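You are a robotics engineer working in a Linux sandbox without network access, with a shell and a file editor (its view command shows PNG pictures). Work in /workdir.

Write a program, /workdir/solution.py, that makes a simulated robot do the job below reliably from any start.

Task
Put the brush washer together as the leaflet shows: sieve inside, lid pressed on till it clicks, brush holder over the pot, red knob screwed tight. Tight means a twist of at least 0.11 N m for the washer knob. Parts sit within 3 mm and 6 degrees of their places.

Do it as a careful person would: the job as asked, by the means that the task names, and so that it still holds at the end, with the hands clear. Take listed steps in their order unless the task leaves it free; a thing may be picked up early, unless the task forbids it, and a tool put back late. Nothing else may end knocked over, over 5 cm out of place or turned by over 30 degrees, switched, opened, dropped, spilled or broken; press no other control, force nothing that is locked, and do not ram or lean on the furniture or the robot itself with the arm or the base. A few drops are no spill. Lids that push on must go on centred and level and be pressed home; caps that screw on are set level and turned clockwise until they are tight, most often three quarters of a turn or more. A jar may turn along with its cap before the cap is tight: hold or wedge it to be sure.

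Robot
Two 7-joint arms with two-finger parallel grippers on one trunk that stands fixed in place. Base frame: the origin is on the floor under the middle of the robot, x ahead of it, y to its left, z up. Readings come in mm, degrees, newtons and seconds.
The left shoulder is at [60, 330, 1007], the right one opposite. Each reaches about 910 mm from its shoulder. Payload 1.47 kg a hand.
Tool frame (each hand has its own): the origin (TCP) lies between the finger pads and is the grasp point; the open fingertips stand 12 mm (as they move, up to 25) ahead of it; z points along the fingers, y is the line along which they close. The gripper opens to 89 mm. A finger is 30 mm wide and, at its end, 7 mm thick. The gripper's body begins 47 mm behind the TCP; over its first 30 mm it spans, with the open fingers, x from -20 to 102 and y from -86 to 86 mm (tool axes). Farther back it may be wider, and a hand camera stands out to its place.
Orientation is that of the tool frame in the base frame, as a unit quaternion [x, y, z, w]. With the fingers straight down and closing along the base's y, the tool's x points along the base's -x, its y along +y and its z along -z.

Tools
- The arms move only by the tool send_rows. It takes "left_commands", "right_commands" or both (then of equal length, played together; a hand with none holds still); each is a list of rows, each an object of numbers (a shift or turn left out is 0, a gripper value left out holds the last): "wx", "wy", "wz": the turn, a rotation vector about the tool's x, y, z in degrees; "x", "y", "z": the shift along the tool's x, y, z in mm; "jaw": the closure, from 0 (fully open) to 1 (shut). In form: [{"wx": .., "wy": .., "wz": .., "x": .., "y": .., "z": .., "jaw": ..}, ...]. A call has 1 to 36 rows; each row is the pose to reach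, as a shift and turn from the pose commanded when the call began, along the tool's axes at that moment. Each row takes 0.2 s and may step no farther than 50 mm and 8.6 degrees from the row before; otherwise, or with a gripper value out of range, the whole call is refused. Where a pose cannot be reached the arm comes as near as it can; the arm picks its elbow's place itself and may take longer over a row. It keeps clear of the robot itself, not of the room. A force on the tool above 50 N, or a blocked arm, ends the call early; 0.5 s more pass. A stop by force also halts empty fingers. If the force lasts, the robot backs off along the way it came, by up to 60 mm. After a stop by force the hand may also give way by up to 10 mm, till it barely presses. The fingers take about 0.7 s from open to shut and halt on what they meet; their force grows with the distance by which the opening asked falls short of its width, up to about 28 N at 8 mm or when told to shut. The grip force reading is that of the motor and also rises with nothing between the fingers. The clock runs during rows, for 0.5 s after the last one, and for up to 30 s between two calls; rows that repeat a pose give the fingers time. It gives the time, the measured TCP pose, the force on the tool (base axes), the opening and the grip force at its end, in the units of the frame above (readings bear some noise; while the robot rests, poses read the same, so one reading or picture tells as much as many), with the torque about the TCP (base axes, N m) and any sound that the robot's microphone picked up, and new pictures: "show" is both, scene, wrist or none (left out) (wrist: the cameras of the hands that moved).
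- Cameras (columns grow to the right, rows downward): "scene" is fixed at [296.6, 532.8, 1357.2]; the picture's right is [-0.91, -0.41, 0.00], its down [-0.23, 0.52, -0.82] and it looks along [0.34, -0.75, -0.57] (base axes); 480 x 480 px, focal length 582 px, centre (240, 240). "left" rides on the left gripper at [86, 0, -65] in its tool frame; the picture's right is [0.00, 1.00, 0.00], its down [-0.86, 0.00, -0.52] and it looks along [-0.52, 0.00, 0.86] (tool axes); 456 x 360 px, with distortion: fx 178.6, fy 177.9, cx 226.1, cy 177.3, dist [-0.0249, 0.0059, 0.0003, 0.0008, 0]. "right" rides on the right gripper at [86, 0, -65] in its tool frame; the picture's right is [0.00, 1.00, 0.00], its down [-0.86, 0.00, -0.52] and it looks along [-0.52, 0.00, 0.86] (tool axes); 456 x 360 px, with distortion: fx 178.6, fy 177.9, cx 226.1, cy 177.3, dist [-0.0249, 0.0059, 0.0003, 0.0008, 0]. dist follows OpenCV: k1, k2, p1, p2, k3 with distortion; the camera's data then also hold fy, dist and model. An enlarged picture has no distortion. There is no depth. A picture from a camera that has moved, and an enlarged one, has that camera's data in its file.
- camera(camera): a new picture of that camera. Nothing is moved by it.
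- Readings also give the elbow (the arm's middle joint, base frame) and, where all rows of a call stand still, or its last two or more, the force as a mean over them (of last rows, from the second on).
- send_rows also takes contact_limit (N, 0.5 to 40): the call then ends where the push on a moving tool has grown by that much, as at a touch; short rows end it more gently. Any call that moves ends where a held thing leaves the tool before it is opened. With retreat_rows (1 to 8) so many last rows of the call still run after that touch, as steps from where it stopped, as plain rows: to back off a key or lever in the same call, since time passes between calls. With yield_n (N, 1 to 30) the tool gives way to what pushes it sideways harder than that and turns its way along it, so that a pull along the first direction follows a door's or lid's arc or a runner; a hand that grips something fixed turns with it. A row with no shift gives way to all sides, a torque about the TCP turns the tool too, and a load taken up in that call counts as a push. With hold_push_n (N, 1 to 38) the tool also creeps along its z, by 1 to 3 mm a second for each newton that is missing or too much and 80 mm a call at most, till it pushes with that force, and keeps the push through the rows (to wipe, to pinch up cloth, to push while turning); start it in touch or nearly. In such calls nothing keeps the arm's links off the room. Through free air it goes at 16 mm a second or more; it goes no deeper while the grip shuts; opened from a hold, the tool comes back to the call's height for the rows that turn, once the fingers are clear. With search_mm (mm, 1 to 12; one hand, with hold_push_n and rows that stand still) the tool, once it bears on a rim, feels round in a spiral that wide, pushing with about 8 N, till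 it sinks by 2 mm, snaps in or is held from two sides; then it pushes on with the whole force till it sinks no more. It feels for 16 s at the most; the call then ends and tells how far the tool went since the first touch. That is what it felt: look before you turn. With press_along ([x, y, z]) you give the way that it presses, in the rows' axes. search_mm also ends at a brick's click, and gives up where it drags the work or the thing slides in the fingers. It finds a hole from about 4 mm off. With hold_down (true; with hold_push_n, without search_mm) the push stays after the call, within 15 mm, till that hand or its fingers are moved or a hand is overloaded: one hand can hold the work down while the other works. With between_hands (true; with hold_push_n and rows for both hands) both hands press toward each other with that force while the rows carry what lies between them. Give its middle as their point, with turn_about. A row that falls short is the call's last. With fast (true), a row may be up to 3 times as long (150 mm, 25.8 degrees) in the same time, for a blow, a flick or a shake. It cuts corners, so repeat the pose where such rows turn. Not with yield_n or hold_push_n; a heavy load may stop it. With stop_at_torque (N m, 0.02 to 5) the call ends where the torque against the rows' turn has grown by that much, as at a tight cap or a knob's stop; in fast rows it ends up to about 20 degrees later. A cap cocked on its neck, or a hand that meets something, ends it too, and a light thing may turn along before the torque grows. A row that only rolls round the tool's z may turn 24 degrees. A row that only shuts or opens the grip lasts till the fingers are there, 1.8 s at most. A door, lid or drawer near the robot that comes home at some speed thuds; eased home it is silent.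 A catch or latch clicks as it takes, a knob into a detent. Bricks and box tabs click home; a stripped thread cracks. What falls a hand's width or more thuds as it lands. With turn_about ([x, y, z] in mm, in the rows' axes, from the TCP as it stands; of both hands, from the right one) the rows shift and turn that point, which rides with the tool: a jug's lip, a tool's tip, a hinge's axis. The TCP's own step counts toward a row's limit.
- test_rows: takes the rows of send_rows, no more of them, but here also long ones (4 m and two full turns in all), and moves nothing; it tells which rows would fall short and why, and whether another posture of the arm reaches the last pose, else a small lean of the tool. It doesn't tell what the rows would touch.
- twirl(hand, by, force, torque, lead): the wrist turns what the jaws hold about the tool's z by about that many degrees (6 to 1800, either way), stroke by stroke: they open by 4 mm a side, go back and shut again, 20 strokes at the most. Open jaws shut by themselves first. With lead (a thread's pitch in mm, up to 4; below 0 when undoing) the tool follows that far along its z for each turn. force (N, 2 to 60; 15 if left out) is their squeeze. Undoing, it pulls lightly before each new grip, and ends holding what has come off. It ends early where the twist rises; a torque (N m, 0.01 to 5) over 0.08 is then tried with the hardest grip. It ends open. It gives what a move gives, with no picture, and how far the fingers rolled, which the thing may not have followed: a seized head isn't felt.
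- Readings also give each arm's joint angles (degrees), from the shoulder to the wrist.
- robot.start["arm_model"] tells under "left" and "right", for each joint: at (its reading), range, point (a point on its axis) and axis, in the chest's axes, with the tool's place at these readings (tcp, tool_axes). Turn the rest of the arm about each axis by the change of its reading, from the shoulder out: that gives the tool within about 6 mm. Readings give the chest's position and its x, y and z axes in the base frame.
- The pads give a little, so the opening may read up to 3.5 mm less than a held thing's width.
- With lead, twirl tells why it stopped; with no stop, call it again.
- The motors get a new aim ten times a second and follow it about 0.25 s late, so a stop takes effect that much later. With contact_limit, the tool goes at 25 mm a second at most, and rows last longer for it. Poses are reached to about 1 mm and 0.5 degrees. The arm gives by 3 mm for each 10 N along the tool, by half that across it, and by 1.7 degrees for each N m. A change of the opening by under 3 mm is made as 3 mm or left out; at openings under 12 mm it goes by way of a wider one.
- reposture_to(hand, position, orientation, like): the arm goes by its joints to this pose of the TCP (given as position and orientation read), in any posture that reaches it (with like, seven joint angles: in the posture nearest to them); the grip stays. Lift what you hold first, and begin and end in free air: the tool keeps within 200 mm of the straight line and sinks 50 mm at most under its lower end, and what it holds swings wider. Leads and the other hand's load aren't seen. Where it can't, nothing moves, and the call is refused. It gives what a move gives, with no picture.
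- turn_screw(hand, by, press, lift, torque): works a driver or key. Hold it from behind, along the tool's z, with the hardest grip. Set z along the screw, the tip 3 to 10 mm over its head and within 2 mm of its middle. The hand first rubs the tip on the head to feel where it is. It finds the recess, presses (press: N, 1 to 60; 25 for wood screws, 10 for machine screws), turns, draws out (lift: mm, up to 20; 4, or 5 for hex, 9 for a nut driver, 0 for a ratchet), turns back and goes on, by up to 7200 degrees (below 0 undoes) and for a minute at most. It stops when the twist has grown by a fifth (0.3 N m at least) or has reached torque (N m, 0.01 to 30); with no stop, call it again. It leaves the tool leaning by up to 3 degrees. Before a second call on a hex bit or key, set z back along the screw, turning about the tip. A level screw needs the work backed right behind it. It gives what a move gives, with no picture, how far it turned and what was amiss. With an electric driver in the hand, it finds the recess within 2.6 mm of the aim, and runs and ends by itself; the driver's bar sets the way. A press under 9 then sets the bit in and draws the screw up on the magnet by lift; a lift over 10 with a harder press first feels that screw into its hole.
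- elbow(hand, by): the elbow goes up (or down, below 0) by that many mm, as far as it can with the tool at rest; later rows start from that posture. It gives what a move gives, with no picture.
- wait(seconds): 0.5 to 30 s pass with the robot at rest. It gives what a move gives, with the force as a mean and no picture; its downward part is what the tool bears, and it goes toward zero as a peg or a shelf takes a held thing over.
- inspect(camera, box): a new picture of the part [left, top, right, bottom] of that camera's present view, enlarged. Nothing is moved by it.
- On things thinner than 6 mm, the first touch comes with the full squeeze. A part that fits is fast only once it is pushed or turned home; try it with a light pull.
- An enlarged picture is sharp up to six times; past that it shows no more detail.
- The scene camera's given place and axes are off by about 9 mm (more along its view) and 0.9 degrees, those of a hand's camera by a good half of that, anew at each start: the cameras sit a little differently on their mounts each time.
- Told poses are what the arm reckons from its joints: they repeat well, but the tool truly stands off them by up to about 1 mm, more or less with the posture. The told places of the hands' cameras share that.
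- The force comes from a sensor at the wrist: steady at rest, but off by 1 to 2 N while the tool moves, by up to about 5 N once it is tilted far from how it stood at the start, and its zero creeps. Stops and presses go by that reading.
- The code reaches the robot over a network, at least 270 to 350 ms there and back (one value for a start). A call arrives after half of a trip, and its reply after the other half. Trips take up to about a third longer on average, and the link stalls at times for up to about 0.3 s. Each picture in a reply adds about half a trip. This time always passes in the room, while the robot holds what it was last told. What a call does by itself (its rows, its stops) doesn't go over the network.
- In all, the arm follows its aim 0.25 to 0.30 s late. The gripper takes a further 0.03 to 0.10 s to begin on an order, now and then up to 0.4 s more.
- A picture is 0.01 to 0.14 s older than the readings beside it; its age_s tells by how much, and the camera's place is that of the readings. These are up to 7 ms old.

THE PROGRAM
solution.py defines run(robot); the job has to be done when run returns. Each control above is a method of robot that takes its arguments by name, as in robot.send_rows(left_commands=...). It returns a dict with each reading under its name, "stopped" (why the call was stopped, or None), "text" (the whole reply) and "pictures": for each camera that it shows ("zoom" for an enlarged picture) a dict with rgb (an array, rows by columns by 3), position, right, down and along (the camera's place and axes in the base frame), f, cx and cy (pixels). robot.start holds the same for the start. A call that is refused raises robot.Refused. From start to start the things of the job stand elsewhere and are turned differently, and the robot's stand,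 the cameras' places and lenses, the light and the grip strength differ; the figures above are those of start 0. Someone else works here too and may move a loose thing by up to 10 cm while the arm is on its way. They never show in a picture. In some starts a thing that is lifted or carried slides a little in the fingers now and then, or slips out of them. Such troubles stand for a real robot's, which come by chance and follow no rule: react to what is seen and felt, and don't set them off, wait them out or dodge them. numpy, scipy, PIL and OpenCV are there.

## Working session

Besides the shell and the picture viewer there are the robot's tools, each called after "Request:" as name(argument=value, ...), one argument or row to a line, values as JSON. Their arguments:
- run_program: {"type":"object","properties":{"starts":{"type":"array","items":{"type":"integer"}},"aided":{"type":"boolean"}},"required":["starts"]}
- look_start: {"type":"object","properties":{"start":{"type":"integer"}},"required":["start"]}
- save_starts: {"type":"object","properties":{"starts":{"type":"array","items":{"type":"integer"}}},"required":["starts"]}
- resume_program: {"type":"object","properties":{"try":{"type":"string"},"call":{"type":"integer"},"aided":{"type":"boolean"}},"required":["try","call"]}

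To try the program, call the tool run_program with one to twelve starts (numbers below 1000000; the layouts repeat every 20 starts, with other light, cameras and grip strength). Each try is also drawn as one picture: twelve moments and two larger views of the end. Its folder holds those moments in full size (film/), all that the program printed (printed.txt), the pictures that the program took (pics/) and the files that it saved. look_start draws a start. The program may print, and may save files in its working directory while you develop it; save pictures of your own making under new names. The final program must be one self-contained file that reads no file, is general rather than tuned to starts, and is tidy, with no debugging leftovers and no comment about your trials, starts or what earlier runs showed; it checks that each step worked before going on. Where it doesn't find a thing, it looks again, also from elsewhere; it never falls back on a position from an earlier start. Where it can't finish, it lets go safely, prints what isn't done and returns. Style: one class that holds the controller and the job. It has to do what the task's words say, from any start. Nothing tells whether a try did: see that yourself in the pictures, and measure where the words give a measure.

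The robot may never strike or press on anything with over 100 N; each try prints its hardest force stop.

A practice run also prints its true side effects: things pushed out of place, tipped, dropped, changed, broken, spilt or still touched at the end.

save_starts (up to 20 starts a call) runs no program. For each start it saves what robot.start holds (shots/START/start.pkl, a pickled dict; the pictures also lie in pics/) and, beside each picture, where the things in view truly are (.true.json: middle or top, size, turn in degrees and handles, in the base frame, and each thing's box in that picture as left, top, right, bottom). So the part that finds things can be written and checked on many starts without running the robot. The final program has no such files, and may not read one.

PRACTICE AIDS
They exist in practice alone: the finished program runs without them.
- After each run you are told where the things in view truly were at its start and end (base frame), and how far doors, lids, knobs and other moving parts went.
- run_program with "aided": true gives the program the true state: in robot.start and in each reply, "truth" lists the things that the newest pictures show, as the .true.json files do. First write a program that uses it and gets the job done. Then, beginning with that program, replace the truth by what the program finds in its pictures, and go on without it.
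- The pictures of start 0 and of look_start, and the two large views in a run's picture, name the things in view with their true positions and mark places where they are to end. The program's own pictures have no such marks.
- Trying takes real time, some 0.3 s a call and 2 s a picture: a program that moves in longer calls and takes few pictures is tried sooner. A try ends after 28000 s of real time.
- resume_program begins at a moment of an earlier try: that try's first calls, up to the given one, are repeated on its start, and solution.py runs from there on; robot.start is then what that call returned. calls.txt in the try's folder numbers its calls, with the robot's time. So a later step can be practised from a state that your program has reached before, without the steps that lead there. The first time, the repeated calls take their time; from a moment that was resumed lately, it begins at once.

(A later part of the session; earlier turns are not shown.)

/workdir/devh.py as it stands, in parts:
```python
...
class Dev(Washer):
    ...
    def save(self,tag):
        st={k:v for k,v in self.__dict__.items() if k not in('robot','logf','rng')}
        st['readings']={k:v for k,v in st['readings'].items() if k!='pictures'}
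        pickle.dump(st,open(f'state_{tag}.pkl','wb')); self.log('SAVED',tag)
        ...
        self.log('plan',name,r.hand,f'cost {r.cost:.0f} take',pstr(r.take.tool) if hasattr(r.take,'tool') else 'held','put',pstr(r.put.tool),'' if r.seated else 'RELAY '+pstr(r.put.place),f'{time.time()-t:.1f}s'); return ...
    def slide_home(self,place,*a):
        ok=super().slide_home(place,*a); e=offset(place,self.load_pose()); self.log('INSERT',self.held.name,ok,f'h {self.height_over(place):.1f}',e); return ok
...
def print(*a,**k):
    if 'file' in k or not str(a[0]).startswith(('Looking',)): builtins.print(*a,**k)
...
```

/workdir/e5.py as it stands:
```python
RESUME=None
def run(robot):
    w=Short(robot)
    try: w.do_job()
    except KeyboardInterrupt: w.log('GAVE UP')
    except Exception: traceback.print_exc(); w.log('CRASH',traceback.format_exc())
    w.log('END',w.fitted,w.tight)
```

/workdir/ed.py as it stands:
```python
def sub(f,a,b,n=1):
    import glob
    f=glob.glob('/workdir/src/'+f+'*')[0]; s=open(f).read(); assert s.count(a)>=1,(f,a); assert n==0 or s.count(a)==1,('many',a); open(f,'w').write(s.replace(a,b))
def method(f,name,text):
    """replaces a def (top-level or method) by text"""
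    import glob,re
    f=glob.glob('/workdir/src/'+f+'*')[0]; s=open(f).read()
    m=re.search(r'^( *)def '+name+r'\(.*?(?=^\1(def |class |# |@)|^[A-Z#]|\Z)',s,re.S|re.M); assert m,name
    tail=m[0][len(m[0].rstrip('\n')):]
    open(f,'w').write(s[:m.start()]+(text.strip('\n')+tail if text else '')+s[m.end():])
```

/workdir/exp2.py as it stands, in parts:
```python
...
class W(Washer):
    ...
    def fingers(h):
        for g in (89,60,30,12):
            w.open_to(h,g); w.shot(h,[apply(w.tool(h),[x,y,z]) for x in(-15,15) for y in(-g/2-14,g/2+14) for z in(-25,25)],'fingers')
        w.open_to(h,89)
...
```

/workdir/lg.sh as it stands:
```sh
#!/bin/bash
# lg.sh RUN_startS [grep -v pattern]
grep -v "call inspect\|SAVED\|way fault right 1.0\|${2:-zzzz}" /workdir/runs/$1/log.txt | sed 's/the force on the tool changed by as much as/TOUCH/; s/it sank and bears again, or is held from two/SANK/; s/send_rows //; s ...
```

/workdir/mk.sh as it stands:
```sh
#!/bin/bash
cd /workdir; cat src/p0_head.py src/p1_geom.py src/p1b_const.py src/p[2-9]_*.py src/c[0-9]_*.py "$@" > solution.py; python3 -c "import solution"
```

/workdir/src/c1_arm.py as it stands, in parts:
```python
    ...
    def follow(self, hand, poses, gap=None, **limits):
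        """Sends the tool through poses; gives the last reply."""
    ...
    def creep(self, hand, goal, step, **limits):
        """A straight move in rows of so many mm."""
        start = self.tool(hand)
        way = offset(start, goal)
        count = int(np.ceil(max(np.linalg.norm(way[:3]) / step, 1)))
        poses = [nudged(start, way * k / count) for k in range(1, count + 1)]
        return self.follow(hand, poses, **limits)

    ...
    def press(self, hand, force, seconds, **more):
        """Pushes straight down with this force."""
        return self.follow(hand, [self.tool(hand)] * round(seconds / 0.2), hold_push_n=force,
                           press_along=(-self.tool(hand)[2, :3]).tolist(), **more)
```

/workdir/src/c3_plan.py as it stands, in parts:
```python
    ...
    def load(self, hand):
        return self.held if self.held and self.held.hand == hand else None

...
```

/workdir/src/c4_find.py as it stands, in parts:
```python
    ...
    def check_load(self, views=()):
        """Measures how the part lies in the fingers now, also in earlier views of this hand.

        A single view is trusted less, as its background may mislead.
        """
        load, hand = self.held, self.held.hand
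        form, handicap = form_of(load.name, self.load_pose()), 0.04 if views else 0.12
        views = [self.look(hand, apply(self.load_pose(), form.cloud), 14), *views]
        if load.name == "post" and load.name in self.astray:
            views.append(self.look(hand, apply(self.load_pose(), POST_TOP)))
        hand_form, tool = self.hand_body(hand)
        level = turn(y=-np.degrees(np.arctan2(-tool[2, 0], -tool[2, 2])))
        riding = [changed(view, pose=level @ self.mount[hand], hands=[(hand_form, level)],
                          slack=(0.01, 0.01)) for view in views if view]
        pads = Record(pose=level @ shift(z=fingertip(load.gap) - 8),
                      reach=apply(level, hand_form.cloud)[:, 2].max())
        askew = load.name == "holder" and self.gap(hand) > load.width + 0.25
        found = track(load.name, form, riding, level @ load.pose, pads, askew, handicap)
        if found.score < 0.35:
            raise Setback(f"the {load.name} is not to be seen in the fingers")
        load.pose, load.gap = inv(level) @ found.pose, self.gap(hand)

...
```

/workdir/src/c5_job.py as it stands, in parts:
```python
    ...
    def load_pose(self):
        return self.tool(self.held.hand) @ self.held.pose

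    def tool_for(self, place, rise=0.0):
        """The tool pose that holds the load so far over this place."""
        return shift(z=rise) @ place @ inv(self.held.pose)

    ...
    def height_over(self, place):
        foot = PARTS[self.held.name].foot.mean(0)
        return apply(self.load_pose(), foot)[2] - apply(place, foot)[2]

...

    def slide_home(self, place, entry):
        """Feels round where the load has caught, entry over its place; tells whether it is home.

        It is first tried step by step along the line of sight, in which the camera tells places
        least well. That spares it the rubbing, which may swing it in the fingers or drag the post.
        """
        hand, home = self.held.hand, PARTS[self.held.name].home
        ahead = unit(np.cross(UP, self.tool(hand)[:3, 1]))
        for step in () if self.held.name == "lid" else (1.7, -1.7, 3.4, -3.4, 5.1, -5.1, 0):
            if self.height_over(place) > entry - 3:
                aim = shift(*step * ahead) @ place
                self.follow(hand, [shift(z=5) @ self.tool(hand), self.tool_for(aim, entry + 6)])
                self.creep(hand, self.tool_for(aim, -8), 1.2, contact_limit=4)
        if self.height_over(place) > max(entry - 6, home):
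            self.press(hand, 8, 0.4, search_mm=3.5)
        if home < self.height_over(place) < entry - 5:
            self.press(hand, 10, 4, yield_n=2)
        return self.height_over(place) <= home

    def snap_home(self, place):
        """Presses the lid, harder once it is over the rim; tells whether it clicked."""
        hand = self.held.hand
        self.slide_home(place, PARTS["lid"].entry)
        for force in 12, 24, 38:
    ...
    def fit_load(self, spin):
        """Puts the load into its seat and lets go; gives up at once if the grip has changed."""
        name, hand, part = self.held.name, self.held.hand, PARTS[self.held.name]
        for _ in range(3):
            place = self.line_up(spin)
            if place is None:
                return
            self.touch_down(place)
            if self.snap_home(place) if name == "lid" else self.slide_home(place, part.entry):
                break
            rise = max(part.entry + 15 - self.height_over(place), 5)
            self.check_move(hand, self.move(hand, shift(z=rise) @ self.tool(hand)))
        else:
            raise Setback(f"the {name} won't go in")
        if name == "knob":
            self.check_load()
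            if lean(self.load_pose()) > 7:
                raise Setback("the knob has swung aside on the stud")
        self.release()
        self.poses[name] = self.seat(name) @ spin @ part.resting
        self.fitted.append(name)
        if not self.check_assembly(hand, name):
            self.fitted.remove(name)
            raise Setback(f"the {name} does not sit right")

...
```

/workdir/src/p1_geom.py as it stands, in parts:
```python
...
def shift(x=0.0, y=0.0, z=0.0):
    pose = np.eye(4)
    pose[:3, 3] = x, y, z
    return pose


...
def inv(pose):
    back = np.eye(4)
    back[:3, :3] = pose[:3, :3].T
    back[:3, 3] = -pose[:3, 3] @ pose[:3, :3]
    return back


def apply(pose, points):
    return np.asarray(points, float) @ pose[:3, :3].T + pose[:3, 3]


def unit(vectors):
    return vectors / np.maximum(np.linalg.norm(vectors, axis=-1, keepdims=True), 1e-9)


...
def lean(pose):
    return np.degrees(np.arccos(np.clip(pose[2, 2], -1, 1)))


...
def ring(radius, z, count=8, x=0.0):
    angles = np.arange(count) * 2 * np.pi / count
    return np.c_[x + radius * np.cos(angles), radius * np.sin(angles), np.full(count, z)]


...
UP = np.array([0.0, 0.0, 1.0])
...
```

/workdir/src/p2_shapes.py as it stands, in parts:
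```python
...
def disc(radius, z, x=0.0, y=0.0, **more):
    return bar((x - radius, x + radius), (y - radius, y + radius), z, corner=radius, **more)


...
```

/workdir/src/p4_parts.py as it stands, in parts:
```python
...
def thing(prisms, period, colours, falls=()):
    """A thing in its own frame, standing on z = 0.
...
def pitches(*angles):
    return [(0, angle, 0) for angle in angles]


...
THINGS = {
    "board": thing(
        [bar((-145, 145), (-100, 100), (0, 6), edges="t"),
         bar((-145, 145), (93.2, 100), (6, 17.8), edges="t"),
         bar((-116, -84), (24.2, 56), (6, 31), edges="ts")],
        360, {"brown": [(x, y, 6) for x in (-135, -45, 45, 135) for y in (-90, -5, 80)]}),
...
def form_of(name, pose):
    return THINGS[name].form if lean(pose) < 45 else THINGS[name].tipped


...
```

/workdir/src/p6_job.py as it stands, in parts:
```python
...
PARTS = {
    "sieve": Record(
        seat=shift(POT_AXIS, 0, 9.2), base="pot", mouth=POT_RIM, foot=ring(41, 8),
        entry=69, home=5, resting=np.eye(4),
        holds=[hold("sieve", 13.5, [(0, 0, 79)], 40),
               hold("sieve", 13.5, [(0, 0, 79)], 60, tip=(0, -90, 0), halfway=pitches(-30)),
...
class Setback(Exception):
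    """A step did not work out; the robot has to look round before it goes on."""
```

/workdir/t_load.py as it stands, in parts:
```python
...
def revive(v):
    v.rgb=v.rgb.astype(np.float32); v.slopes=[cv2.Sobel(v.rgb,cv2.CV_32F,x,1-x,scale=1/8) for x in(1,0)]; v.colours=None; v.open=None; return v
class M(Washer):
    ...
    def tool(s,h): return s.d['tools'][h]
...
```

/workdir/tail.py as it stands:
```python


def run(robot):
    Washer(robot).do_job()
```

View /workdir/v/a.png

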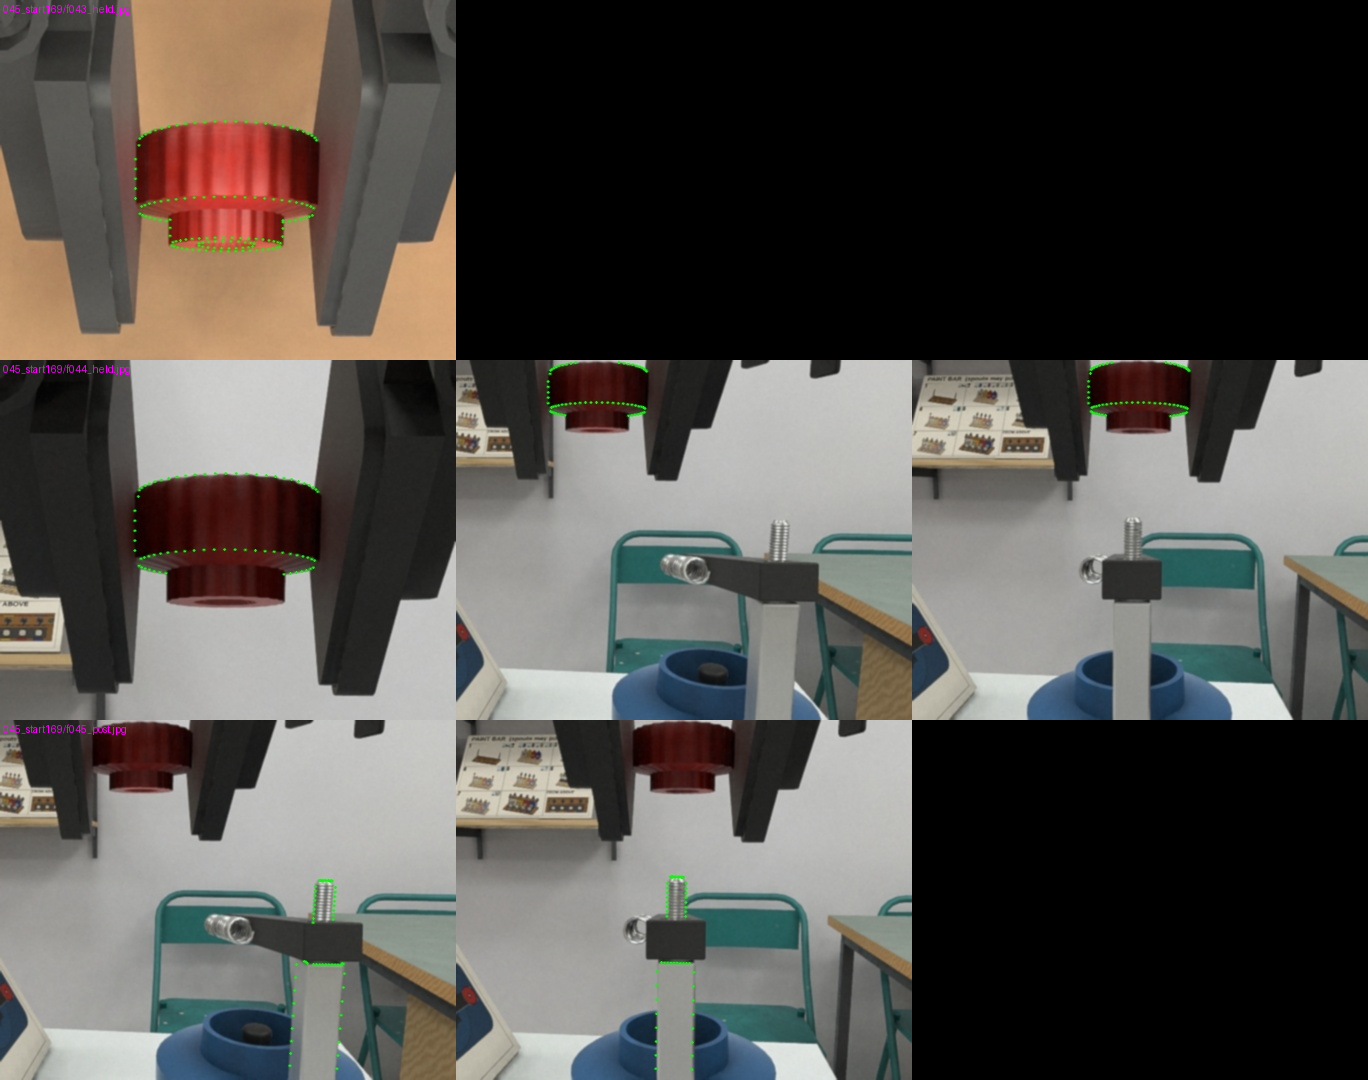

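Request:
resume_program(
  try="045_start166",
  call=172,
  aided=true,
)

```text
start 166: the program ran to its end; ended at 323 s after 1 calls; force stops 0; side effects: bw knob is still touched; picture: runs/047_start166/film.png
truly, at the start (base frame, mm): brush washer pot middle [572.0, -243.0, 789.0], turned -167.0 degrees; washer sieve middle [609.0, 37.0, 800.0], turned -90.0 degrees; washer post middle [610.0, 125.0, 839.0], turned -90.0 degrees; brush holder middle [483.0, 168.0, 762.0], turned -112.0 degrees; splash lid middle [482.0, -91.0, 769.0], turned 166.0 degrees; washer knob middle [613.0, -35.0, 763.0], turned 115.0 degrees; washer parts board middle [571.0, 25.0, 765.0], turned -90.0 degrees; wide 26 mm flat paintbrush middle [744.0, 130.0, 756.0], turned 87.0 degrees; 6 mm round paintbrush middle [793.0, 155.0, 754.0], turned 89.0 degrees; brush washer leaflet middle [808.0, -207.0, 883.0], turned -94.0 degrees
truly, at the end (base frame, mm): brush washer pot middle [572.0, -243.0, 789.0], turned -167.0 degrees; washer sieve middle [587.0, -238.0, 803.0], turned -91.0 degrees; washer post middle [520.0, -255.0, 841.0], turned -167.0 degrees; brush holder middle [569.0, -238.0, 898.0], turned -167.0 degrees; splash lid middle [588.0, -239.0, 832.0], turned 146.0 degrees; washer knob middle [520.0, -252.0, 931.0], turned 118.0 degrees; brush washer leaflet middle [808.0, -207.0, 883.0], turned -94.0 degrees; washer parts board middle [571.0, 25.0, 765.0], turned -90.0 degrees
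```

```bash
cd /workdir && W=200 ./lg.sh 047_start166 zzzz; ls runs/047_start166/*.jpg; python3 - <<'E'
from PIL import Image
import glob
a=Image.open(glob.glob('/workdir/runs/047_start166/f*.jpg')[0]); b=Image.open('/workdir/v/b.png'); c=Image.open('/workdir/runs/045_start166/f038_held.jpg').crop((0,0,456,360))
W=Image.new('RGB',(456*3,360)); W.paste(c,(0,0)); W.paste(a,(456,0)); W.paste(b,(912,0)); W.save('/workdir/v/a.png')
E
```

```text
[186 t322] before 0.070630703801598
[187 t322] held f43 score 0.69 n96 moved [ 0.3 0.1 -3.7 -0.1 0.9 -0. ] ERR [-0.92 0.13 -1.54] yaw -0.0 tilt 2
[187 t322] after 0.9085802582711185
[187 t322] END ['sieve', 'lid', 'post', 'holder'] False
runs/047_start166/f043_held.jpg
```

View /workdir/v/a.png

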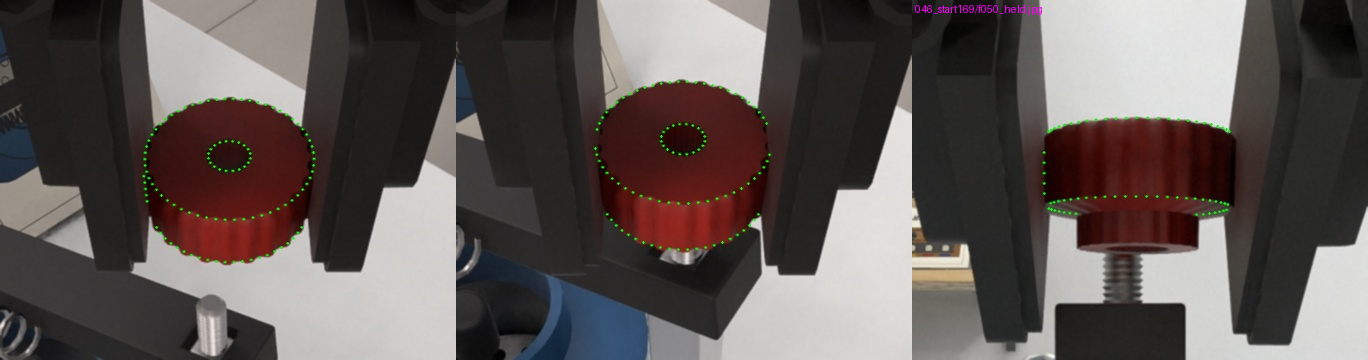

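```bash
cd /workdir && ./mk.sh tail.py && cat > t_kr.py <<'E'
import sys; sys.argv=[sys.argv[0],'none','0']
src=open('t_load.py').read().split("name=sys.argv[1]")[0]; exec(src)
files=sorted(glob.glob('runs/0[3-9]*/d*_held_knob.pkl'))[::2]
D=[]
for f in files:
    d=pickle.load(open(f,'rb'))
    if not d['truth'] or not d['views'][0].hands: continue
    d['views']=[revive(v) for v in d['views']]; d['f']=f; D.append(d)
print(len(D))
res={}
for rs,rt,rb in (13.2,12.8,12.9),(12.9,12.8,12.9),(12.9,12.6,12.7),(12.7,12.6,12.6):
    THINGS['knob']=thing([disc(rs,(5,13),edges="s"),disc(rt,(4.6,14),edges="t"),disc(rb,(4.6,5.6),edges="b"),disc(8.2,(0,4.6),edges="BS"),disc(3.2,(0,14),hollow=True,edges="t"),disc(4.3,(0,3),hollow=True,edges="B")],0,{"red":ring(7,9)},pitches(25))
    out=[]
    for d in D:
        m=M(d,inv(d['views'][0].hands[0][1])@d['pose']); m.held.width=26
        try:
            for _ in range(2): m.n=0; m.check_load(d['views'][1:])
        except Setback: out.append(np.nan); continue
        cam=m.tool(d['hand'])@m.mount[d['hand']]; c=apply(m.load_pose(),(0,0,7)); e=c-d['truth'][0]['centre']
        out.append(e@unit(c-cam[:3,3]))
    out=np.array(out); steep=np.array([lean(inv(d['views'][0].hands[0][1])@d['pose'])<150 for d in D])
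    print(rs,rt,rb,'top',np.nanmean(out[~steep]).round(1),np.nanstd(out[~steep]).round(1),'steep',out[steep])
E
python3 t_kr.py
```

```text
42
13.2 12.8 12.9 top 1.2 0.8 steep [ 0.7  1.8  0.8  2.7 -0.1  0.9  0.6  0.1  3.1]
12.9 12.8 12.9 top 0.6 0.5 steep [ 0.6  1.8 -0.1  2.8 -0.1 -0.3  0.3  0.1  3.1]
12.9 12.6 12.7 top -0.3 0.6 steep [-0.2  0.3 -0.9  1.9 -0.4  0.  -0.2 -1.   2.1]
12.7 12.6 12.6 top -1.0 0.6 steep [-0.5  0.3 -2.2  2.  -0.1 -0.7 -0.6 -1.   1.3]
```

```bash
cd /workdir && sed -i 's/\[::2\]//; s/if not d\[.truth.\] or not d\[.views.\]\[0\].hands: continue/if not d["truth"] or not d["views"][0].hands or lean(inv(d["views"][0].hands[0][1])@d["pose"])>150: continue/; s/^print(len(D))/print([(d["f"][5:23],round(lean(inv(d["views"][0].hands[0][1])@d["pose"])),round(lean(d["tools"][d["hand"]]))) for d in D])/' t_kr.py && python3 t_kr.py 2>&1 | grep -v Warn | cut -c1-900
```

```text
  print(rs,rt,rb,'top',np.nanmean(out[~steep]).round(1),np.nanstd(out[~steep]).round(1),'steep',out[steep])
  var = nanvar(a, axis=axis, dtype=dtype, out=out, ddof=ddof,
[('031_start122/d042_', 60, 120), ('032_start122/d043_', 60, 120), ('032_start122/d044_', 60, 150), ('032_start122/d049_', 130, 140), ('032_start122/d050_', 131, 130), ('035_start135/d032_', 150, 150), ('035_start140/d056_', 90, 179), ('035_start140/d057_', 90, 150), ('035_start140/d062_', 133, 140), ('035_start140/d063_', 133, 133), ('040_start155/d051_', 149, 151), ('042_start157/d036_', 80, 162), ('042_start157/d037_', 80, 163), ('042_start157/d042_', 130, 137), ('042_start157/d043_', 138, 130), ('045_start169/d037_', 58, 119), ('045_start169/d043_', 129, 140), ('045_start169/d044_', 130, 129), ('046_start169/d050_', 132, 130)]
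13.2 12.8 12.9 top nan nan steep [ 0.7  1.2  0.7 -0.5  1.8  0.8  2.7  0.7 -0.1  3.1  0.9  0.6  1.7  0.1  1.3  1.8  3.1  7.3  9.4]
12.9 12.8 12.9 top nan nan steep [ 1.   1.1  0.6 -0.5  1.8 -0.1  2.8  0.4 -0.1  3.1 -0.3  0.3  1.6  0.1  1.3  0.9  3.1  6.4  8.9]
12.9 12.6 12.7 top nan nan steep [ 0.5  1.  -0.2 -1.7  0.3 -0.9  1.9  0.5 -0.4  1.   0.  -0.2  1.  -1.  -0.2  0.6  2.1  5.8  8.5]
12.7 12.6 12.6 top nan nan steep [ 0.3  0.1 -0.5 -1.4  0.3 -2.2  2.  -0.2 -0.1  1.  -0.7 -0.6  0.9 -1.  -0.2 -0.3  1.3  6.4  8.4]
```

```bash
cd /workdir && python3 - <<'E'
from ed import *
sub('c4_','''        form, handicap = form_of(load.name, self.load_pose()), 0.04 if views else 0.12
''','''        form = THINGS["knob"].tipped if load.name == "knob" else form_of(load.name, self.load_pose())
        handicap = 0.04 if views else 0.12
''')
E
./mk.sh tail.py; python3 t_kr.py 2>&1 | grep steep | grep -v print | cut -c1-200; sed -i 's/ or lean(inv(d\["views"\]\[0\].hands\[0\]\[1\])@d\["pose"\])>150: continue/ or lean(inv(d["views"][0].hands[0][1])@d["pose"])<=150: continue/' t_kr.py;  python3 t_kr.py 2>&1 | grep steep | grep -v print | cut -c1-200
```

```text
13.2 12.8 12.9 top nan nan steep [ 0.7  1.2  0.7 -0.5  1.8  0.8  2.7  0.7 -0.1  3.1  0.9  0.6  1.7  0.1  1.3  1.8  3.1  4.1  6. ]
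12.9 12.8 12.9 top nan nan steep [ 1.   1.1  0.6 -0.5  1.8 -0.1  2.8  0.4 -0.1  3.1 -0.3  0.3  1.6  0.1  1.3  0.9  3.1  3.3  5.7]
12.9 12.6 12.7 top nan nan steep [ 0.5  1.  -0.2 -1.7  0.3 -0.9  1.9  0.5 -0.4  1.   0.  -0.2  1.  -1.  -0.2  0.6  2.1  3.   5.5]
12.7 12.6 12.6 top nan nan steep [ 0.3  0.1 -0.5 -1.4  0.3 -2.2  2.  -0.2 -0.1  1.  -0.7 -0.6  0.9 -1.  -0.2 -0.3  1.3  2.7  5.1]
13.2 12.8 12.9 top 1.1 0.9 steep []
12.9 12.8 12.9 top 0.5 0.7 steep []
12.9 12.6 12.7 top -0.4 0.7 steep []
12.7 12.6 12.6 top -1.2 0.7 steep []
```

```bash
cd /workdir && python3 - <<'E'
from ed import *
sub('c5_','''        if name == "knob":
            self.check_load()
            if lean(self.load_pose()) > 7:
                raise Setback("the knob has swung aside on the stud")
''','')
method('c5_','slide_home','''
    def slide_home(self, place, entry):
        """Feels round where the load has caught, entry over its place; tells whether it is home.

        It is first tried step by step along the line of sight, in which the camera tells places
        least well. That spares it the rubbing, which may swing it in the fingers or drag the post.
        The knob sinks so little that a look has to tell whether it only slid up in the fingers.
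        """
        name, hand, home = self.held.name, self.held.hand, PARTS[self.held.name].home
        ahead = unit(np.cross(UP, self.tool(hand)[:3, 1]))
        for step in () if name == "lid" else (1.7, -1.7, 3.4, -3.4, 5.1, -5.1, 0):
            if self.height_over(place) > (home if name == "knob" else entry - 3):
                aim = shift(*step * ahead) @ place
                self.follow(hand, [shift(z=5) @ self.tool(hand), self.tool_for(aim, entry + 6)])
                self.creep(hand, self.tool_for(aim, -8), 1.2, contact_limit=4)
        if self.height_over(place) > max(entry - 6, home):
            self.press(hand, 8, 0.4, search_mm=3.5)
        if home < self.height_over(place) < entry - 5:
            self.press(hand, 10, 4, yield_n=2)
        if name == "knob":
            self.check_load()
        return self.height_over(place) <= home and lean(self.load_pose()) < 10
''')
sub('c4_','''        form = THINGS["knob"].tipped if load.name == "knob" else form_of(load.name, self.load_pose())
        handicap = 0.04 if views else 0.12
''','''        form, handicap = form_of(load.name, self.load_pose()), 0.04 if views else 0.12
        if load.name == "knob":
            form = THINGS["knob"].tipped
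''')
E
./mk.sh devh.py e5.py
```

```text
(no output)
```

Request:
run_program(
  starts=[166,169,199,188,200,201,202,203,204,205],
  aided=true,
)

```text
start 166: the program ran to its end; ended at 799 s after 341 calls; force stops 0; side effects: none; picture: runs/048_start166/film.png
truly, at the start (base frame, mm): brush washer pot middle [572.0, -243.0, 789.0], turned -167.0 degrees; washer sieve middle [609.0, 37.0, 800.0], turned -90.0 degrees; washer post middle [610.0, 125.0, 839.0], turned -90.0 degrees; brush holder middle [483.0, 168.0, 762.0], turned -112.0 degrees; splash lid middle [482.0, -91.0, 769.0], turned 166.0 degrees; washer knob middle [613.0, -35.0, 763.0], turned 115.0 degrees; washer parts board middle [571.0, 25.0, 765.0], turned -90.0 degrees; wide 26 mm flat paintbrush middle [744.0, 130.0, 756.0], turned 87.0 degrees; 6 mm round paintbrush middle [793.0, 155.0, 754.0], turned 89.0 degrees; brush washer leaflet middle [808.0, -207.0, 883.0], turned -94.0 degrees
truly, at the end (base frame, mm): brush washer pot middle [572.0, -243.0, 789.0], turned -167.0 degrees; washer sieve middle [587.0, -239.0, 803.0], turned -90.0 degrees; washer post middle [520.0, -255.0, 841.0], turned -167.0 degrees; brush holder middle [569.0, -238.0, 903.0], turned -167.0 degrees; splash lid middle [587.0, -239.0, 832.0], turned 147.0 degrees; washer knob middle [521.0, -255.0, 917.0], turned -164.0 degrees
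Done: the washer is put together.

start 169: the program ran to its end; ended at 788 s after 314 calls; force stops 0; side effects: none; picture: runs/048_start169/film.png
truly, at the start (base frame, mm): brush washer pot middle [469.0, -169.0, 789.0], turned 94.0 degrees; washer sieve middle [528.0, 138.0, 800.0], turned -88.0 degrees; washer post middle [526.0, 226.0, 839.0], turned -88.0 degrees; brush holder middle [380.0, 198.0, 761.0], turned -76.0 degrees; splash lid middle [459.0, 31.0, 770.0], turned -88.0 degrees; washer knob middle [487.0, 259.0, 763.0], turned 33.0 degrees; washer parts board middle [490.0, 124.0, 765.0], turned -88.0 degrees; wide 26 mm flat paintbrush middle [644.0, 230.0, 756.0], turned 87.0 degrees; brush washer leaflet middle [712.0, -144.0, 883.0], turned -90.0 degrees; 6 mm round paintbrush middle [693.0, 255.0, 754.0], turned 89.0 degrees; plastic cup middle [784.0, 189.0, 786.0], turned -120.0 degrees; water mister trigger middle [870.0, 60.0, 930.0], turned to -0.0 degrees (shut 0.0, open 20.0)
truly, at the end (base frame, mm): brush washer pot middle [469.0, -169.0, 789.0], turned 94.0 degrees; washer sieve middle [470.0, -183.0, 803.0], turned -143.0 degrees; washer post middle [465.0, -116.0, 841.0], turned -176.0 degrees; brush holder middle [475.0, -166.0, 904.0], turned 95.0 degrees; splash lid middle [470.0, -185.0, 832.0], turned -113.0 degrees; washer knob middle [465.0, -116.0, 917.0], turned 170.0 degrees
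truly, parts that move: water mister trigger turns from 0 (shut) to 20 (open) degrees: -0 at the start, -0 to -0 on the way, -0 at the end
Done: the washer is put together.

start 199: the program ran to its end; ended at 791 s after 316 calls; force stops 0; side effects: none; picture: runs/048_start199/film.png
truly, at the start (base frame, mm): brush washer pot middle [417.0, -177.0, 789.0], turned -179.0 degrees; washer sieve middle [471.0, 128.0, 800.0], turned -89.0 degrees; washer post middle [471.0, 216.0, 839.0], turned -89.0 degrees; brush holder middle [388.0, 273.0, 760.0], turned 149.0 degrees; splash lid middle [393.0, -3.0, 770.0], turned -130.0 degrees; washer knob middle [376.0, 166.0, 763.0], turned -71.0 degrees; washer parts board middle [433.0, 115.0, 765.0], turned -89.0 degrees; brush washer leaflet middle [658.0, -166.0, 883.0], turned -91.0 degrees; wide 26 mm flat paintbrush middle [594.0, 230.0, 756.0], turned 87.0 degrees; 6 mm round paintbrush middle [643.0, 255.0, 754.0], turned 89.0 degrees; water mister trigger middle [820.0, 60.0, 930.0], turned to -0.0 degrees (shut 0.0, open 20.0); plastic cup middle [734.0, 189.0, 786.0], turned -120.0 degrees; water mister middle [820.0, 30.0, 862.0], turned -90.0 degrees; eraser middle [720.0, 320.0, 756.0], turned -20.0 degrees
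truly, at the end (base frame, mm): brush washer pot middle [417.0, -177.0, 789.0], turned -179.0 degrees; washer sieve middle [434.0, -178.0, 803.0], turned -117.0 degrees; washer post middle [364.0, -178.0, 841.0], turned -180.0 degrees; brush holder middle [415.0, -172.0, 904.0], turned -179.0 degrees; splash lid middle [433.0, -177.0, 832.0], turned -144.0 degrees; washer knob middle [364.0, -179.0, 917.0], turned 159.0 degrees; pencil middle [663.0, 421.0, 753.0], turned -22.0 degrees; jar lid middle [610.0, 725.0, 809.0], turned -16.0 degrees
truly, parts that move: water mister trigger turns from 0 (shut) to 20 (open) degrees: -0 at the start, -0 to -0 on the way, -0 at the end
Done: the washer is put together.

start 188: the program ran to its end; ended at 627 s after 242 calls; force stops 0; side effects: none; picture: runs/048_start188/film.png
truly, at the start (base frame, mm): brush washer pot middle [520.0, -184.0, 789.0], turned -179.0 degrees; washer sieve middle [571.0, 148.0, 800.0], turned -96.0 degrees; washer post middle [582.0, 235.0, 839.0], turned -96.0 degrees; brush holder middle [432.0, 193.0, 761.0], turned -85.0 degrees; splash lid middle [476.0, 4.0, 770.0], turned 87.0 degrees; washer knob middle [584.0, 74.0, 763.0], turned 107.0 degrees; washer parts board middle [532.0, 140.0, 765.0], turned -96.0 degrees; brush washer leaflet middle [771.0, -142.0, 883.0], turned -89.0 degrees
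truly, at the end (base frame, mm): brush washer pot middle [520.0, -184.0, 789.0], turned -179.0 degrees; washer sieve middle [536.0, -184.0, 803.0], turned -110.0 degrees; washer post middle [467.0, -185.0, 841.0], turned -179.0 degrees; brush holder middle [518.0, -178.0, 903.0], turned -179.0 degrees; splash lid middle [536.0, -184.0, 832.0], turned 60.0 degrees; washer knob middle [468.0, -185.0, 917.0], turned 56.0 degrees
truly, parts that move: water mister trigger turns from 0 (shut) to 20 (open) degrees: -0 at the start, -0 to -0 on the way, -0 at the end
Done: the washer is put together.

start 200: the program ran to its end; ended at 591 s after 238 calls; force stops 0; side effects: none; picture: runs/048_start200/film.png
truly, at the start (base frame, mm): brush washer pot middle [640.0, -224.0, 789.0], turned 2.0 degrees; washer sieve middle [662.0, 52.0, 800.0], turned -86.0 degrees; washer post middle [657.0, 140.0, 839.0], turned -86.0 degrees; brush holder middle [556.0, 93.0, 762.0], turned -86.0 degrees; splash lid middle [597.0, -57.0, 770.0], turned -86.0 degrees; washer knob middle [692.0, -58.0, 763.0], turned -86.0 degrees; brush washer leaflet middle [861.0, -184.0, 883.0], turned -90.0 degrees
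truly, at the end (base frame, mm): brush washer pot middle [640.0, -224.0, 789.0], turned 2.0 degrees; washer sieve middle [624.0, -224.0, 803.0], turned -114.0 degrees; washer post middle [693.0, -222.0, 841.0], turned -88.0 degrees; brush holder middle [642.0, -231.0, 903.0], turned 3.0 degrees; splash lid middle [624.0, -225.0, 832.0], turned -129.0 degrees; washer knob middle [692.0, -223.0, 917.0], turned -115.0 degrees
Done: the washer is put together.

start 201: the program ran to its end; ended at 647 s after 263 calls; force stops 0; side effects: none; picture: runs/048_start201/film.png
truly, at the start (base frame, mm): brush washer pot middle [458.0, -201.0, 789.0], turned 3.0 degrees; washer sieve middle [459.0, 77.0, 800.0], turned -87.0 degrees; washer post middle [457.0, 165.0, 839.0], turned -87.0 degrees; brush holder middle [339.0, 154.0, 762.0], turned -78.0 degrees; splash lid middle [391.0, -31.0, 770.0], turned -87.0 degrees; washer knob middle [387.0, 214.0, 760.0], turned -169.0 degrees; washer parts board middle [421.0, 63.0, 765.0], turned -87.0 degrees; brush washer leaflet middle [664.0, -180.0, 883.0], turned -95.0 degrees; wide 26 mm flat paintbrush middle [594.0, 180.0, 756.0], turned 87.0 degrees; 6 mm round paintbrush middle [643.0, 205.0, 754.0], turned 89.0 degrees
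truly, at the end (base frame, mm): brush washer pot middle [458.0, -201.0, 789.0], turned 3.0 degrees; washer sieve middle [442.0, -202.0, 803.0], turned 126.0 degrees; washer post middle [511.0, -199.0, 841.0], turned -88.0 degrees; brush holder middle [460.0, -208.0, 903.0], turned 3.0 degrees; splash lid middle [442.0, -202.0, 832.0], turned -116.0 degrees; washer knob middle [510.0, -199.0, 917.0], turned 111.0 degrees; ochre paint jar middle [610.0, 675.0, 781.0], turned -16.0 degrees; plastic plate middle [670.0, 500.0, 756.0], turned -90.0 degrees; pencil middle [663.0, 371.0, 753.0], turned -22.0 degrees
truly, parts that move: water mister trigger turns from 0 (shut) to 20 (open) degrees: -0 at the start, -0 to -0 on the way, -0 at the end
Done: the washer is put together.

start 202: the program ran to its end; ended at 820 s after 338 calls; force stops 0; side effects: none; picture: runs/048_start202/film.png
truly, at the start (base frame, mm): brush washer pot middle [454.0, -223.0, 789.0], turned 92.0 degrees; washer sieve middle [478.0, 92.0, 800.0], turned -90.0 degrees; washer post middle [480.0, 180.0, 839.0], turned -90.0 degrees; brush holder middle [371.0, 195.0, 762.0], turned -144.0 degrees; splash lid middle [405.0, -12.0, 770.0], turned -90.0 degrees; washer knob middle [493.0, -38.0, 763.0], turned -125.0 degrees; washer parts board middle [440.0, 80.0, 765.0], turned -90.0 degrees; wide 26 mm flat paintbrush middle [594.0, 180.0, 756.0], turned 87.0 degrees; 6 mm round paintbrush middle [643.0, 205.0, 754.0], turned 89.0 degrees; brush washer leaflet middle [671.0, -184.0, 883.0], turned -92.0 degrees; plastic cup middle [734.0, 139.0, 786.0], turned -120.0 degrees; water mister trigger middle [820.0, 10.0, 930.0], turned to -0.0 degrees (shut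 0.0, open 20.0); eraser middle [720.0, 270.0, 756.0], turned -20.0 degrees; pencil middle [663.0, 371.0, 753.0], turned -22.0 degrees
truly, at the end (base frame, mm): brush washer pot middle [455.0, -223.0, 789.0], turned 92.0 degrees; washer sieve middle [456.0, -239.0, 803.0], turned -154.0 degrees; washer post middle [589.0, 200.0, 770.0], turned 178.0 degrees; brush holder middle [371.0, 196.0, 762.0], turned -144.0 degrees; splash lid middle [455.0, -239.0, 832.0], turned -134.0 degrees; washer knob middle [493.0, -38.0, 763.0], turned -124.0 degrees; washer parts board middle [440.0, 80.0, 765.0], turned -90.0 degrees; wide 26 mm flat paintbrush middle [594.0, 180.0, 756.0], turned 87.0 degrees; 6 mm round paintbrush middle [657.0, 205.0, 754.0], turned 87.0 degrees; plastic cup middle [734.0, 139.0, 786.0], turned -120.0 degrees; eraser middle [720.0, 270.0, 756.0], turned -20.0 degrees; pencil middle [663.0, 371.0, 753.0], turned -22.0 degrees; water mister trigger middle [820.0, 10.0, 930.0], turned to -0.0 degrees (shut 0.0, open 20.0); jar lid middle [610.0, 675.0, 809.0], turned -16.0 degrees; brush washer leaflet middle [671.0, -184.0, 883.0], turned -92.0 degrees; water mister middle [820.0, -20.0, 862.0], turned -90.0 degrees
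truly, parts that move: water mister trigger turns from 0 (shut) to 20 (open) degrees: -0 at the start, -0 to -0 on the way, -0 at the end

start 203: the program ran to its end; ended at 631 s after 245 calls; force stops 0; side effects: none; picture: runs/048_start203/film.png
truly, at the start (base frame, mm): brush washer pot middle [487.0, -266.0, 789.0], turned -81.0 degrees; washer sieve middle [508.0, 49.0, 800.0], turned -87.0 degrees; washer post middle [506.0, 137.0, 839.0], turned -87.0 degrees; brush holder middle [404.0, 98.0, 762.0], turned 89.0 degrees; splash lid middle [440.0, -58.0, 770.0], turned -87.0 degrees; washer knob middle [535.0, -61.0, 763.0], turned -87.0 degrees; washer parts board middle [471.0, 36.0, 765.0], turned -87.0 degrees; wide 26 mm flat paintbrush middle [644.0, 130.0, 756.0], turned 87.0 degrees; brush washer leaflet middle [711.0, -247.0, 883.0], turned -90.0 degrees; 6 mm round paintbrush middle [693.0, 155.0, 754.0], turned 89.0 degrees; plastic cup middle [784.0, 89.0, 786.0], turned -120.0 degrees; eraser middle [770.0, 220.0, 756.0], turned -20.0 degrees; water mister trigger middle [870.0, -39.0, 930.0], turned to -0.0 degrees (shut 0.0, open 20.0); pencil middle [713.0, 321.0, 753.0], turned -22.0 degrees
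truly, at the end (base frame, mm): brush washer pot middle [487.0, -266.0, 789.0], turned -81.0 degrees; washer sieve middle [485.0, -250.0, 803.0], turned 42.0 degrees; washer post middle [496.0, -318.0, 841.0], turned -171.0 degrees; brush holder middle [481.0, -269.0, 903.0], turned -81.0 degrees; splash lid middle [484.0, -250.0, 832.0], turned -107.0 degrees; washer knob middle [496.0, -317.0, 917.0], turned 180.0 degrees; ochre paint jar middle [660.0, 625.0, 781.0], turned -16.0 degrees
truly, parts that move: water mister trigger turns from 0 (shut) to 20 (open) degrees: -0 at the start, -0 to -0 on the way, -0 at the end
Done: the washer is put together.

start 204: the program ran to its end; ended at 596 s after 227 calls; force stops 0; side effects: none; picture: runs/048_start204/film.png
truly, at the start (base frame, mm): brush washer pot middle [577.0, -250.0, 789.0], turned -146.0 degrees; washer sieve middle [641.0, 38.0, 800.0], turned -90.0 degrees; washer post middle [643.0, 126.0, 839.0], turned -90.0 degrees; brush holder middle [520.0, 125.0, 762.0], turned -39.0 degrees; splash lid middle [568.0, -66.0, 770.0], turned -90.0 degrees; washer knob middle [663.0, -74.0, 763.0], turned -90.0 degrees; washer parts board middle [603.0, 26.0, 765.0], turned -90.0 degrees; brush washer leaflet middle [815.0, -240.0, 883.0], turned -90.0 degrees
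truly, at the end (base frame, mm): brush washer pot middle [577.0, -250.0, 789.0], turned -146.0 degrees; washer sieve middle [590.0, -241.0, 803.0], turned -116.0 degrees; washer post middle [533.0, -280.0, 841.0], turned -146.0 degrees; brush holder middle [573.0, -247.0, 903.0], turned -146.0 degrees; splash lid middle [591.0, -241.0, 832.0], turned -101.0 degrees; washer knob middle [534.0, -280.0, 917.0], turned 131.0 degrees
truly, parts that move: water mister trigger turns from 0 (shut) to 20 (open) degrees: -0 at the start, -0 to -0 on the way, -0 at the end
Done: the washer is put together.

start 205: the program ran to its end; ended at 555 s after 225 calls; force stops 0; side effects: none; picture: runs/048_start205/film.png
truly, at the start (base frame, mm): brush washer pot middle [541.0, -283.0, 789.0], turned 109.0 degrees; washer sieve middle [480.0, 85.0, 800.0], turned 23.0 degrees; washer post middle [586.0, 139.0, 839.0], turned -90.0 degrees; brush holder middle [576.0, 181.0, 762.0], turned -179.0 degrees; splash lid middle [484.0, -76.0, 770.0], turned -144.0 degrees; washer knob middle [593.0, -103.0, 763.0], turned -83.0 degrees; washer parts board middle [546.0, 39.0, 765.0], turned -90.0 degrees; wide 26 mm flat paintbrush middle [694.0, 130.0, 756.0], turned 87.0 degrees; 6 mm round paintbrush middle [743.0, 155.0, 754.0], turned 89.0 degrees; brush washer leaflet middle [764.0, -223.0, 883.0], turned -91.0 degrees; plastic cup middle [834.0, 89.0, 786.0], turned -120.0 degrees
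truly, at the end (base frame, mm): brush washer pot middle [541.0, -283.0, 789.0], turned 109.0 degrees; washer sieve middle [547.0, -298.0, 803.0], turned -16.0 degrees; washer post middle [524.0, -233.0, 841.0], turned -161.0 degrees; brush holder middle [547.0, -279.0, 903.0], turned 110.0 degrees; splash lid middle [547.0, -298.0, 832.0], turned -169.0 degrees; washer knob middle [524.0, -233.0, 917.0], turned -111.0 degrees
Done: the washer is put together.
```

```bash
cd /workdir; python3 sm.py 048 | cut -c1-140
```

```text
048_start166
   [143 t259] held 0.72 [0.9, -0.0, -3.8, 0.0, 2.9, 0.0]
   [223 t549] SETBACK the holder does not point over the pot
   [254 t616] SETBACK the holder is not where it was
   [298 t701] SETBACK the holder does not point over the pot
   [341 t799] END ['sieve', 'lid', 'post', 'holder', 'knob'] True
048_start169
   [79 t139] held 0.57 [-6.0, -0.5, 39.0, 0.5, -4.0, 0.1]
   [85 t166] SETBACK the post has slipped
   [141 t278] call send_rows right the held thing left the tool at 470.3,-18.9,906.2 y-34.8 l176.9 gap 0.0 h -19.1
   [141 t278] SETBACK the holder has slipped
   [162 t326] plan holder right cost 44 take 436.8,-45.4,783.8 y167.9 l170.1 put 448.3,54.1,793.2 y-173.8 l140.9 RELAY 493.2,43.5,769
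   [167 t356] plan holder right cost 44 take 437.1,-45.4,783.8 y168.0 l170.0 put 448.3,54.1,793.2 y-173.8 l140.9 RELAY 493.2,43.5,769
   [314 t788] END ['sieve', 'lid', 'post', 'holder', 'knob'] True
048_start188
   [161 t321] held 0.70 [1.1, -0.0, -0.8, 0.1, 3.2, 0.0]
   [242 t627] END ['sieve', 'lid', 'post', 'holder', 'knob'] True
048_start199
   [20 t31] SETBACK the fingers missed the sieve
   [149 t295] held 0.89 [0.1, -0.2, 3.3, 0.1, -4.1, -0.1]
   [172 t340] call send_rows left the held thing left the tool at 440.4,-91.5,950.8 y-175.4 l178.7 gap 0.0 h 11.6
   [172 t340] SETBACK the knob has slipped
   [198 t400] SETBACK something is in the way of the fingers
   [316 t791] END ['sieve', 'lid', 'post', 'holder', 'knob'] True
048_start200
   [157 t296] held 0.67 [0.6, -0.0, 0.4, -0.1, 4.5, -0.0]
   [238 t591] END ['sieve', 'lid', 'post', 'holder', 'knob'] True
048_start201
   [111 t200] held 0.43 [3.0, -0.1, 5.6, -0.2, -11.9, 0.7]
   [112 t203] call send_rows right the held thing left the tool at 351.1,125.9,806.7 y-77.7 l179.9 gap 0.0 h -134.4
   [115 t207] SETBACK the holder has slipped
   [166 t322] pin knob f36 s0.34 l0.0/27 ERR -1.77  0.56 -2.93
   [263 t647] END ['sieve', 'lid', 'post', 'holder', 'knob'] True
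048_start202
   [82 t158] SETBACK the post has slipped
   [94 t168] held 0.85 [21.5, -6.6, 58.7, 2.4, 1.8, -0.3]
   [119 t243] INSERT post False h 43.0 [ 2.24 0.03 43.02 0.31 -0.4 -0.3 ]
   [145 t302] INSERT post False h 40.0 [ 2.3 -1.52 39.99 0.19 -0.38 -0.09]
   [171 t363] INSERT post False h 38.3 [ 2.84 -1.51 38.31 0.12 -0.49 -0.11]
   [172 t364] SETBACK the post won't go in
   [177 t365] plan post right cost 2 take held put 488.9,178.1,944.3 y177.0 l177.1 RELAY 478.8,178.1,756.0 y-0.1 l0.0 0.0s
   [197 t427] INSERT post False h 24.1 [ 2.06 -0.03 24.08 0.41 0.01 -1.08]
   [197 t427] SETBACK the post won't go back into its block
   [203 t428] recognise pot NONE 1s
   [203 t428] plan post right cost 0 take held put 487.9,177.8,944.1 y176.6 l176.7 RELAY 478.8,178.1,756.0 y-0.1 l0.0 0.0s
   [223 t488] INSERT post False h 24.2 [ 1.38 1.43 24.17 0.37 0.25 -0.73]
   [223 t488] SETBACK the post won't go back into its block
   [236 t506] recognise post f27 s0.61 l90.0/95 ERR -296.64 -396.34  -14.12
   [241 t538] recognise post NONE 7s
   [247 t554] recognise post NONE 5s
   [257 t576] pin post f32 s0.26 l0.3/95 ERR -111.6   -18.54   68.63
   [257 t576] SETBACK the post is not where it was
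   [265 t590] recognise post NONE 14s
   [270 t620] recognise post NONE 5s
   [279 t642] pin post f36 s0.27 l0.9/95 ERR -120.24  -20.08   68.59
   [279 t642] SETBACK the post is not where it was
   ...
   [338 t820] pin post f48 s0.25 l1.1/95 ERR -119.81  -18.91   68.57
   [338 t820] SETBACK the post is not where it was
   [338 t820] END ['sieve', 'lid'] False
048_start203
   [81 t157] held 0.89 [7.1, -0.3, 0.6, 0.1, 3.9, -0.1]
   [87 t167] held 0.89 [-7.3, 0.8, -1.2, -0.4, -4.0, -0.0]
   [163 t328] held 0.62 [0.5, -0.0, -0.3, 0.1, 3.2, -0.0]
   [245 t630] END ['sieve', 'lid', 'post', 'holder', 'knob'] True
048_start204
   [227 t595] END ['sieve', 'lid', 'post', 'holder', 'knob'] True
048_start205
   [225 t555] END ['sieve', 'lid', 'post', 'holder', 'knob'] True
```

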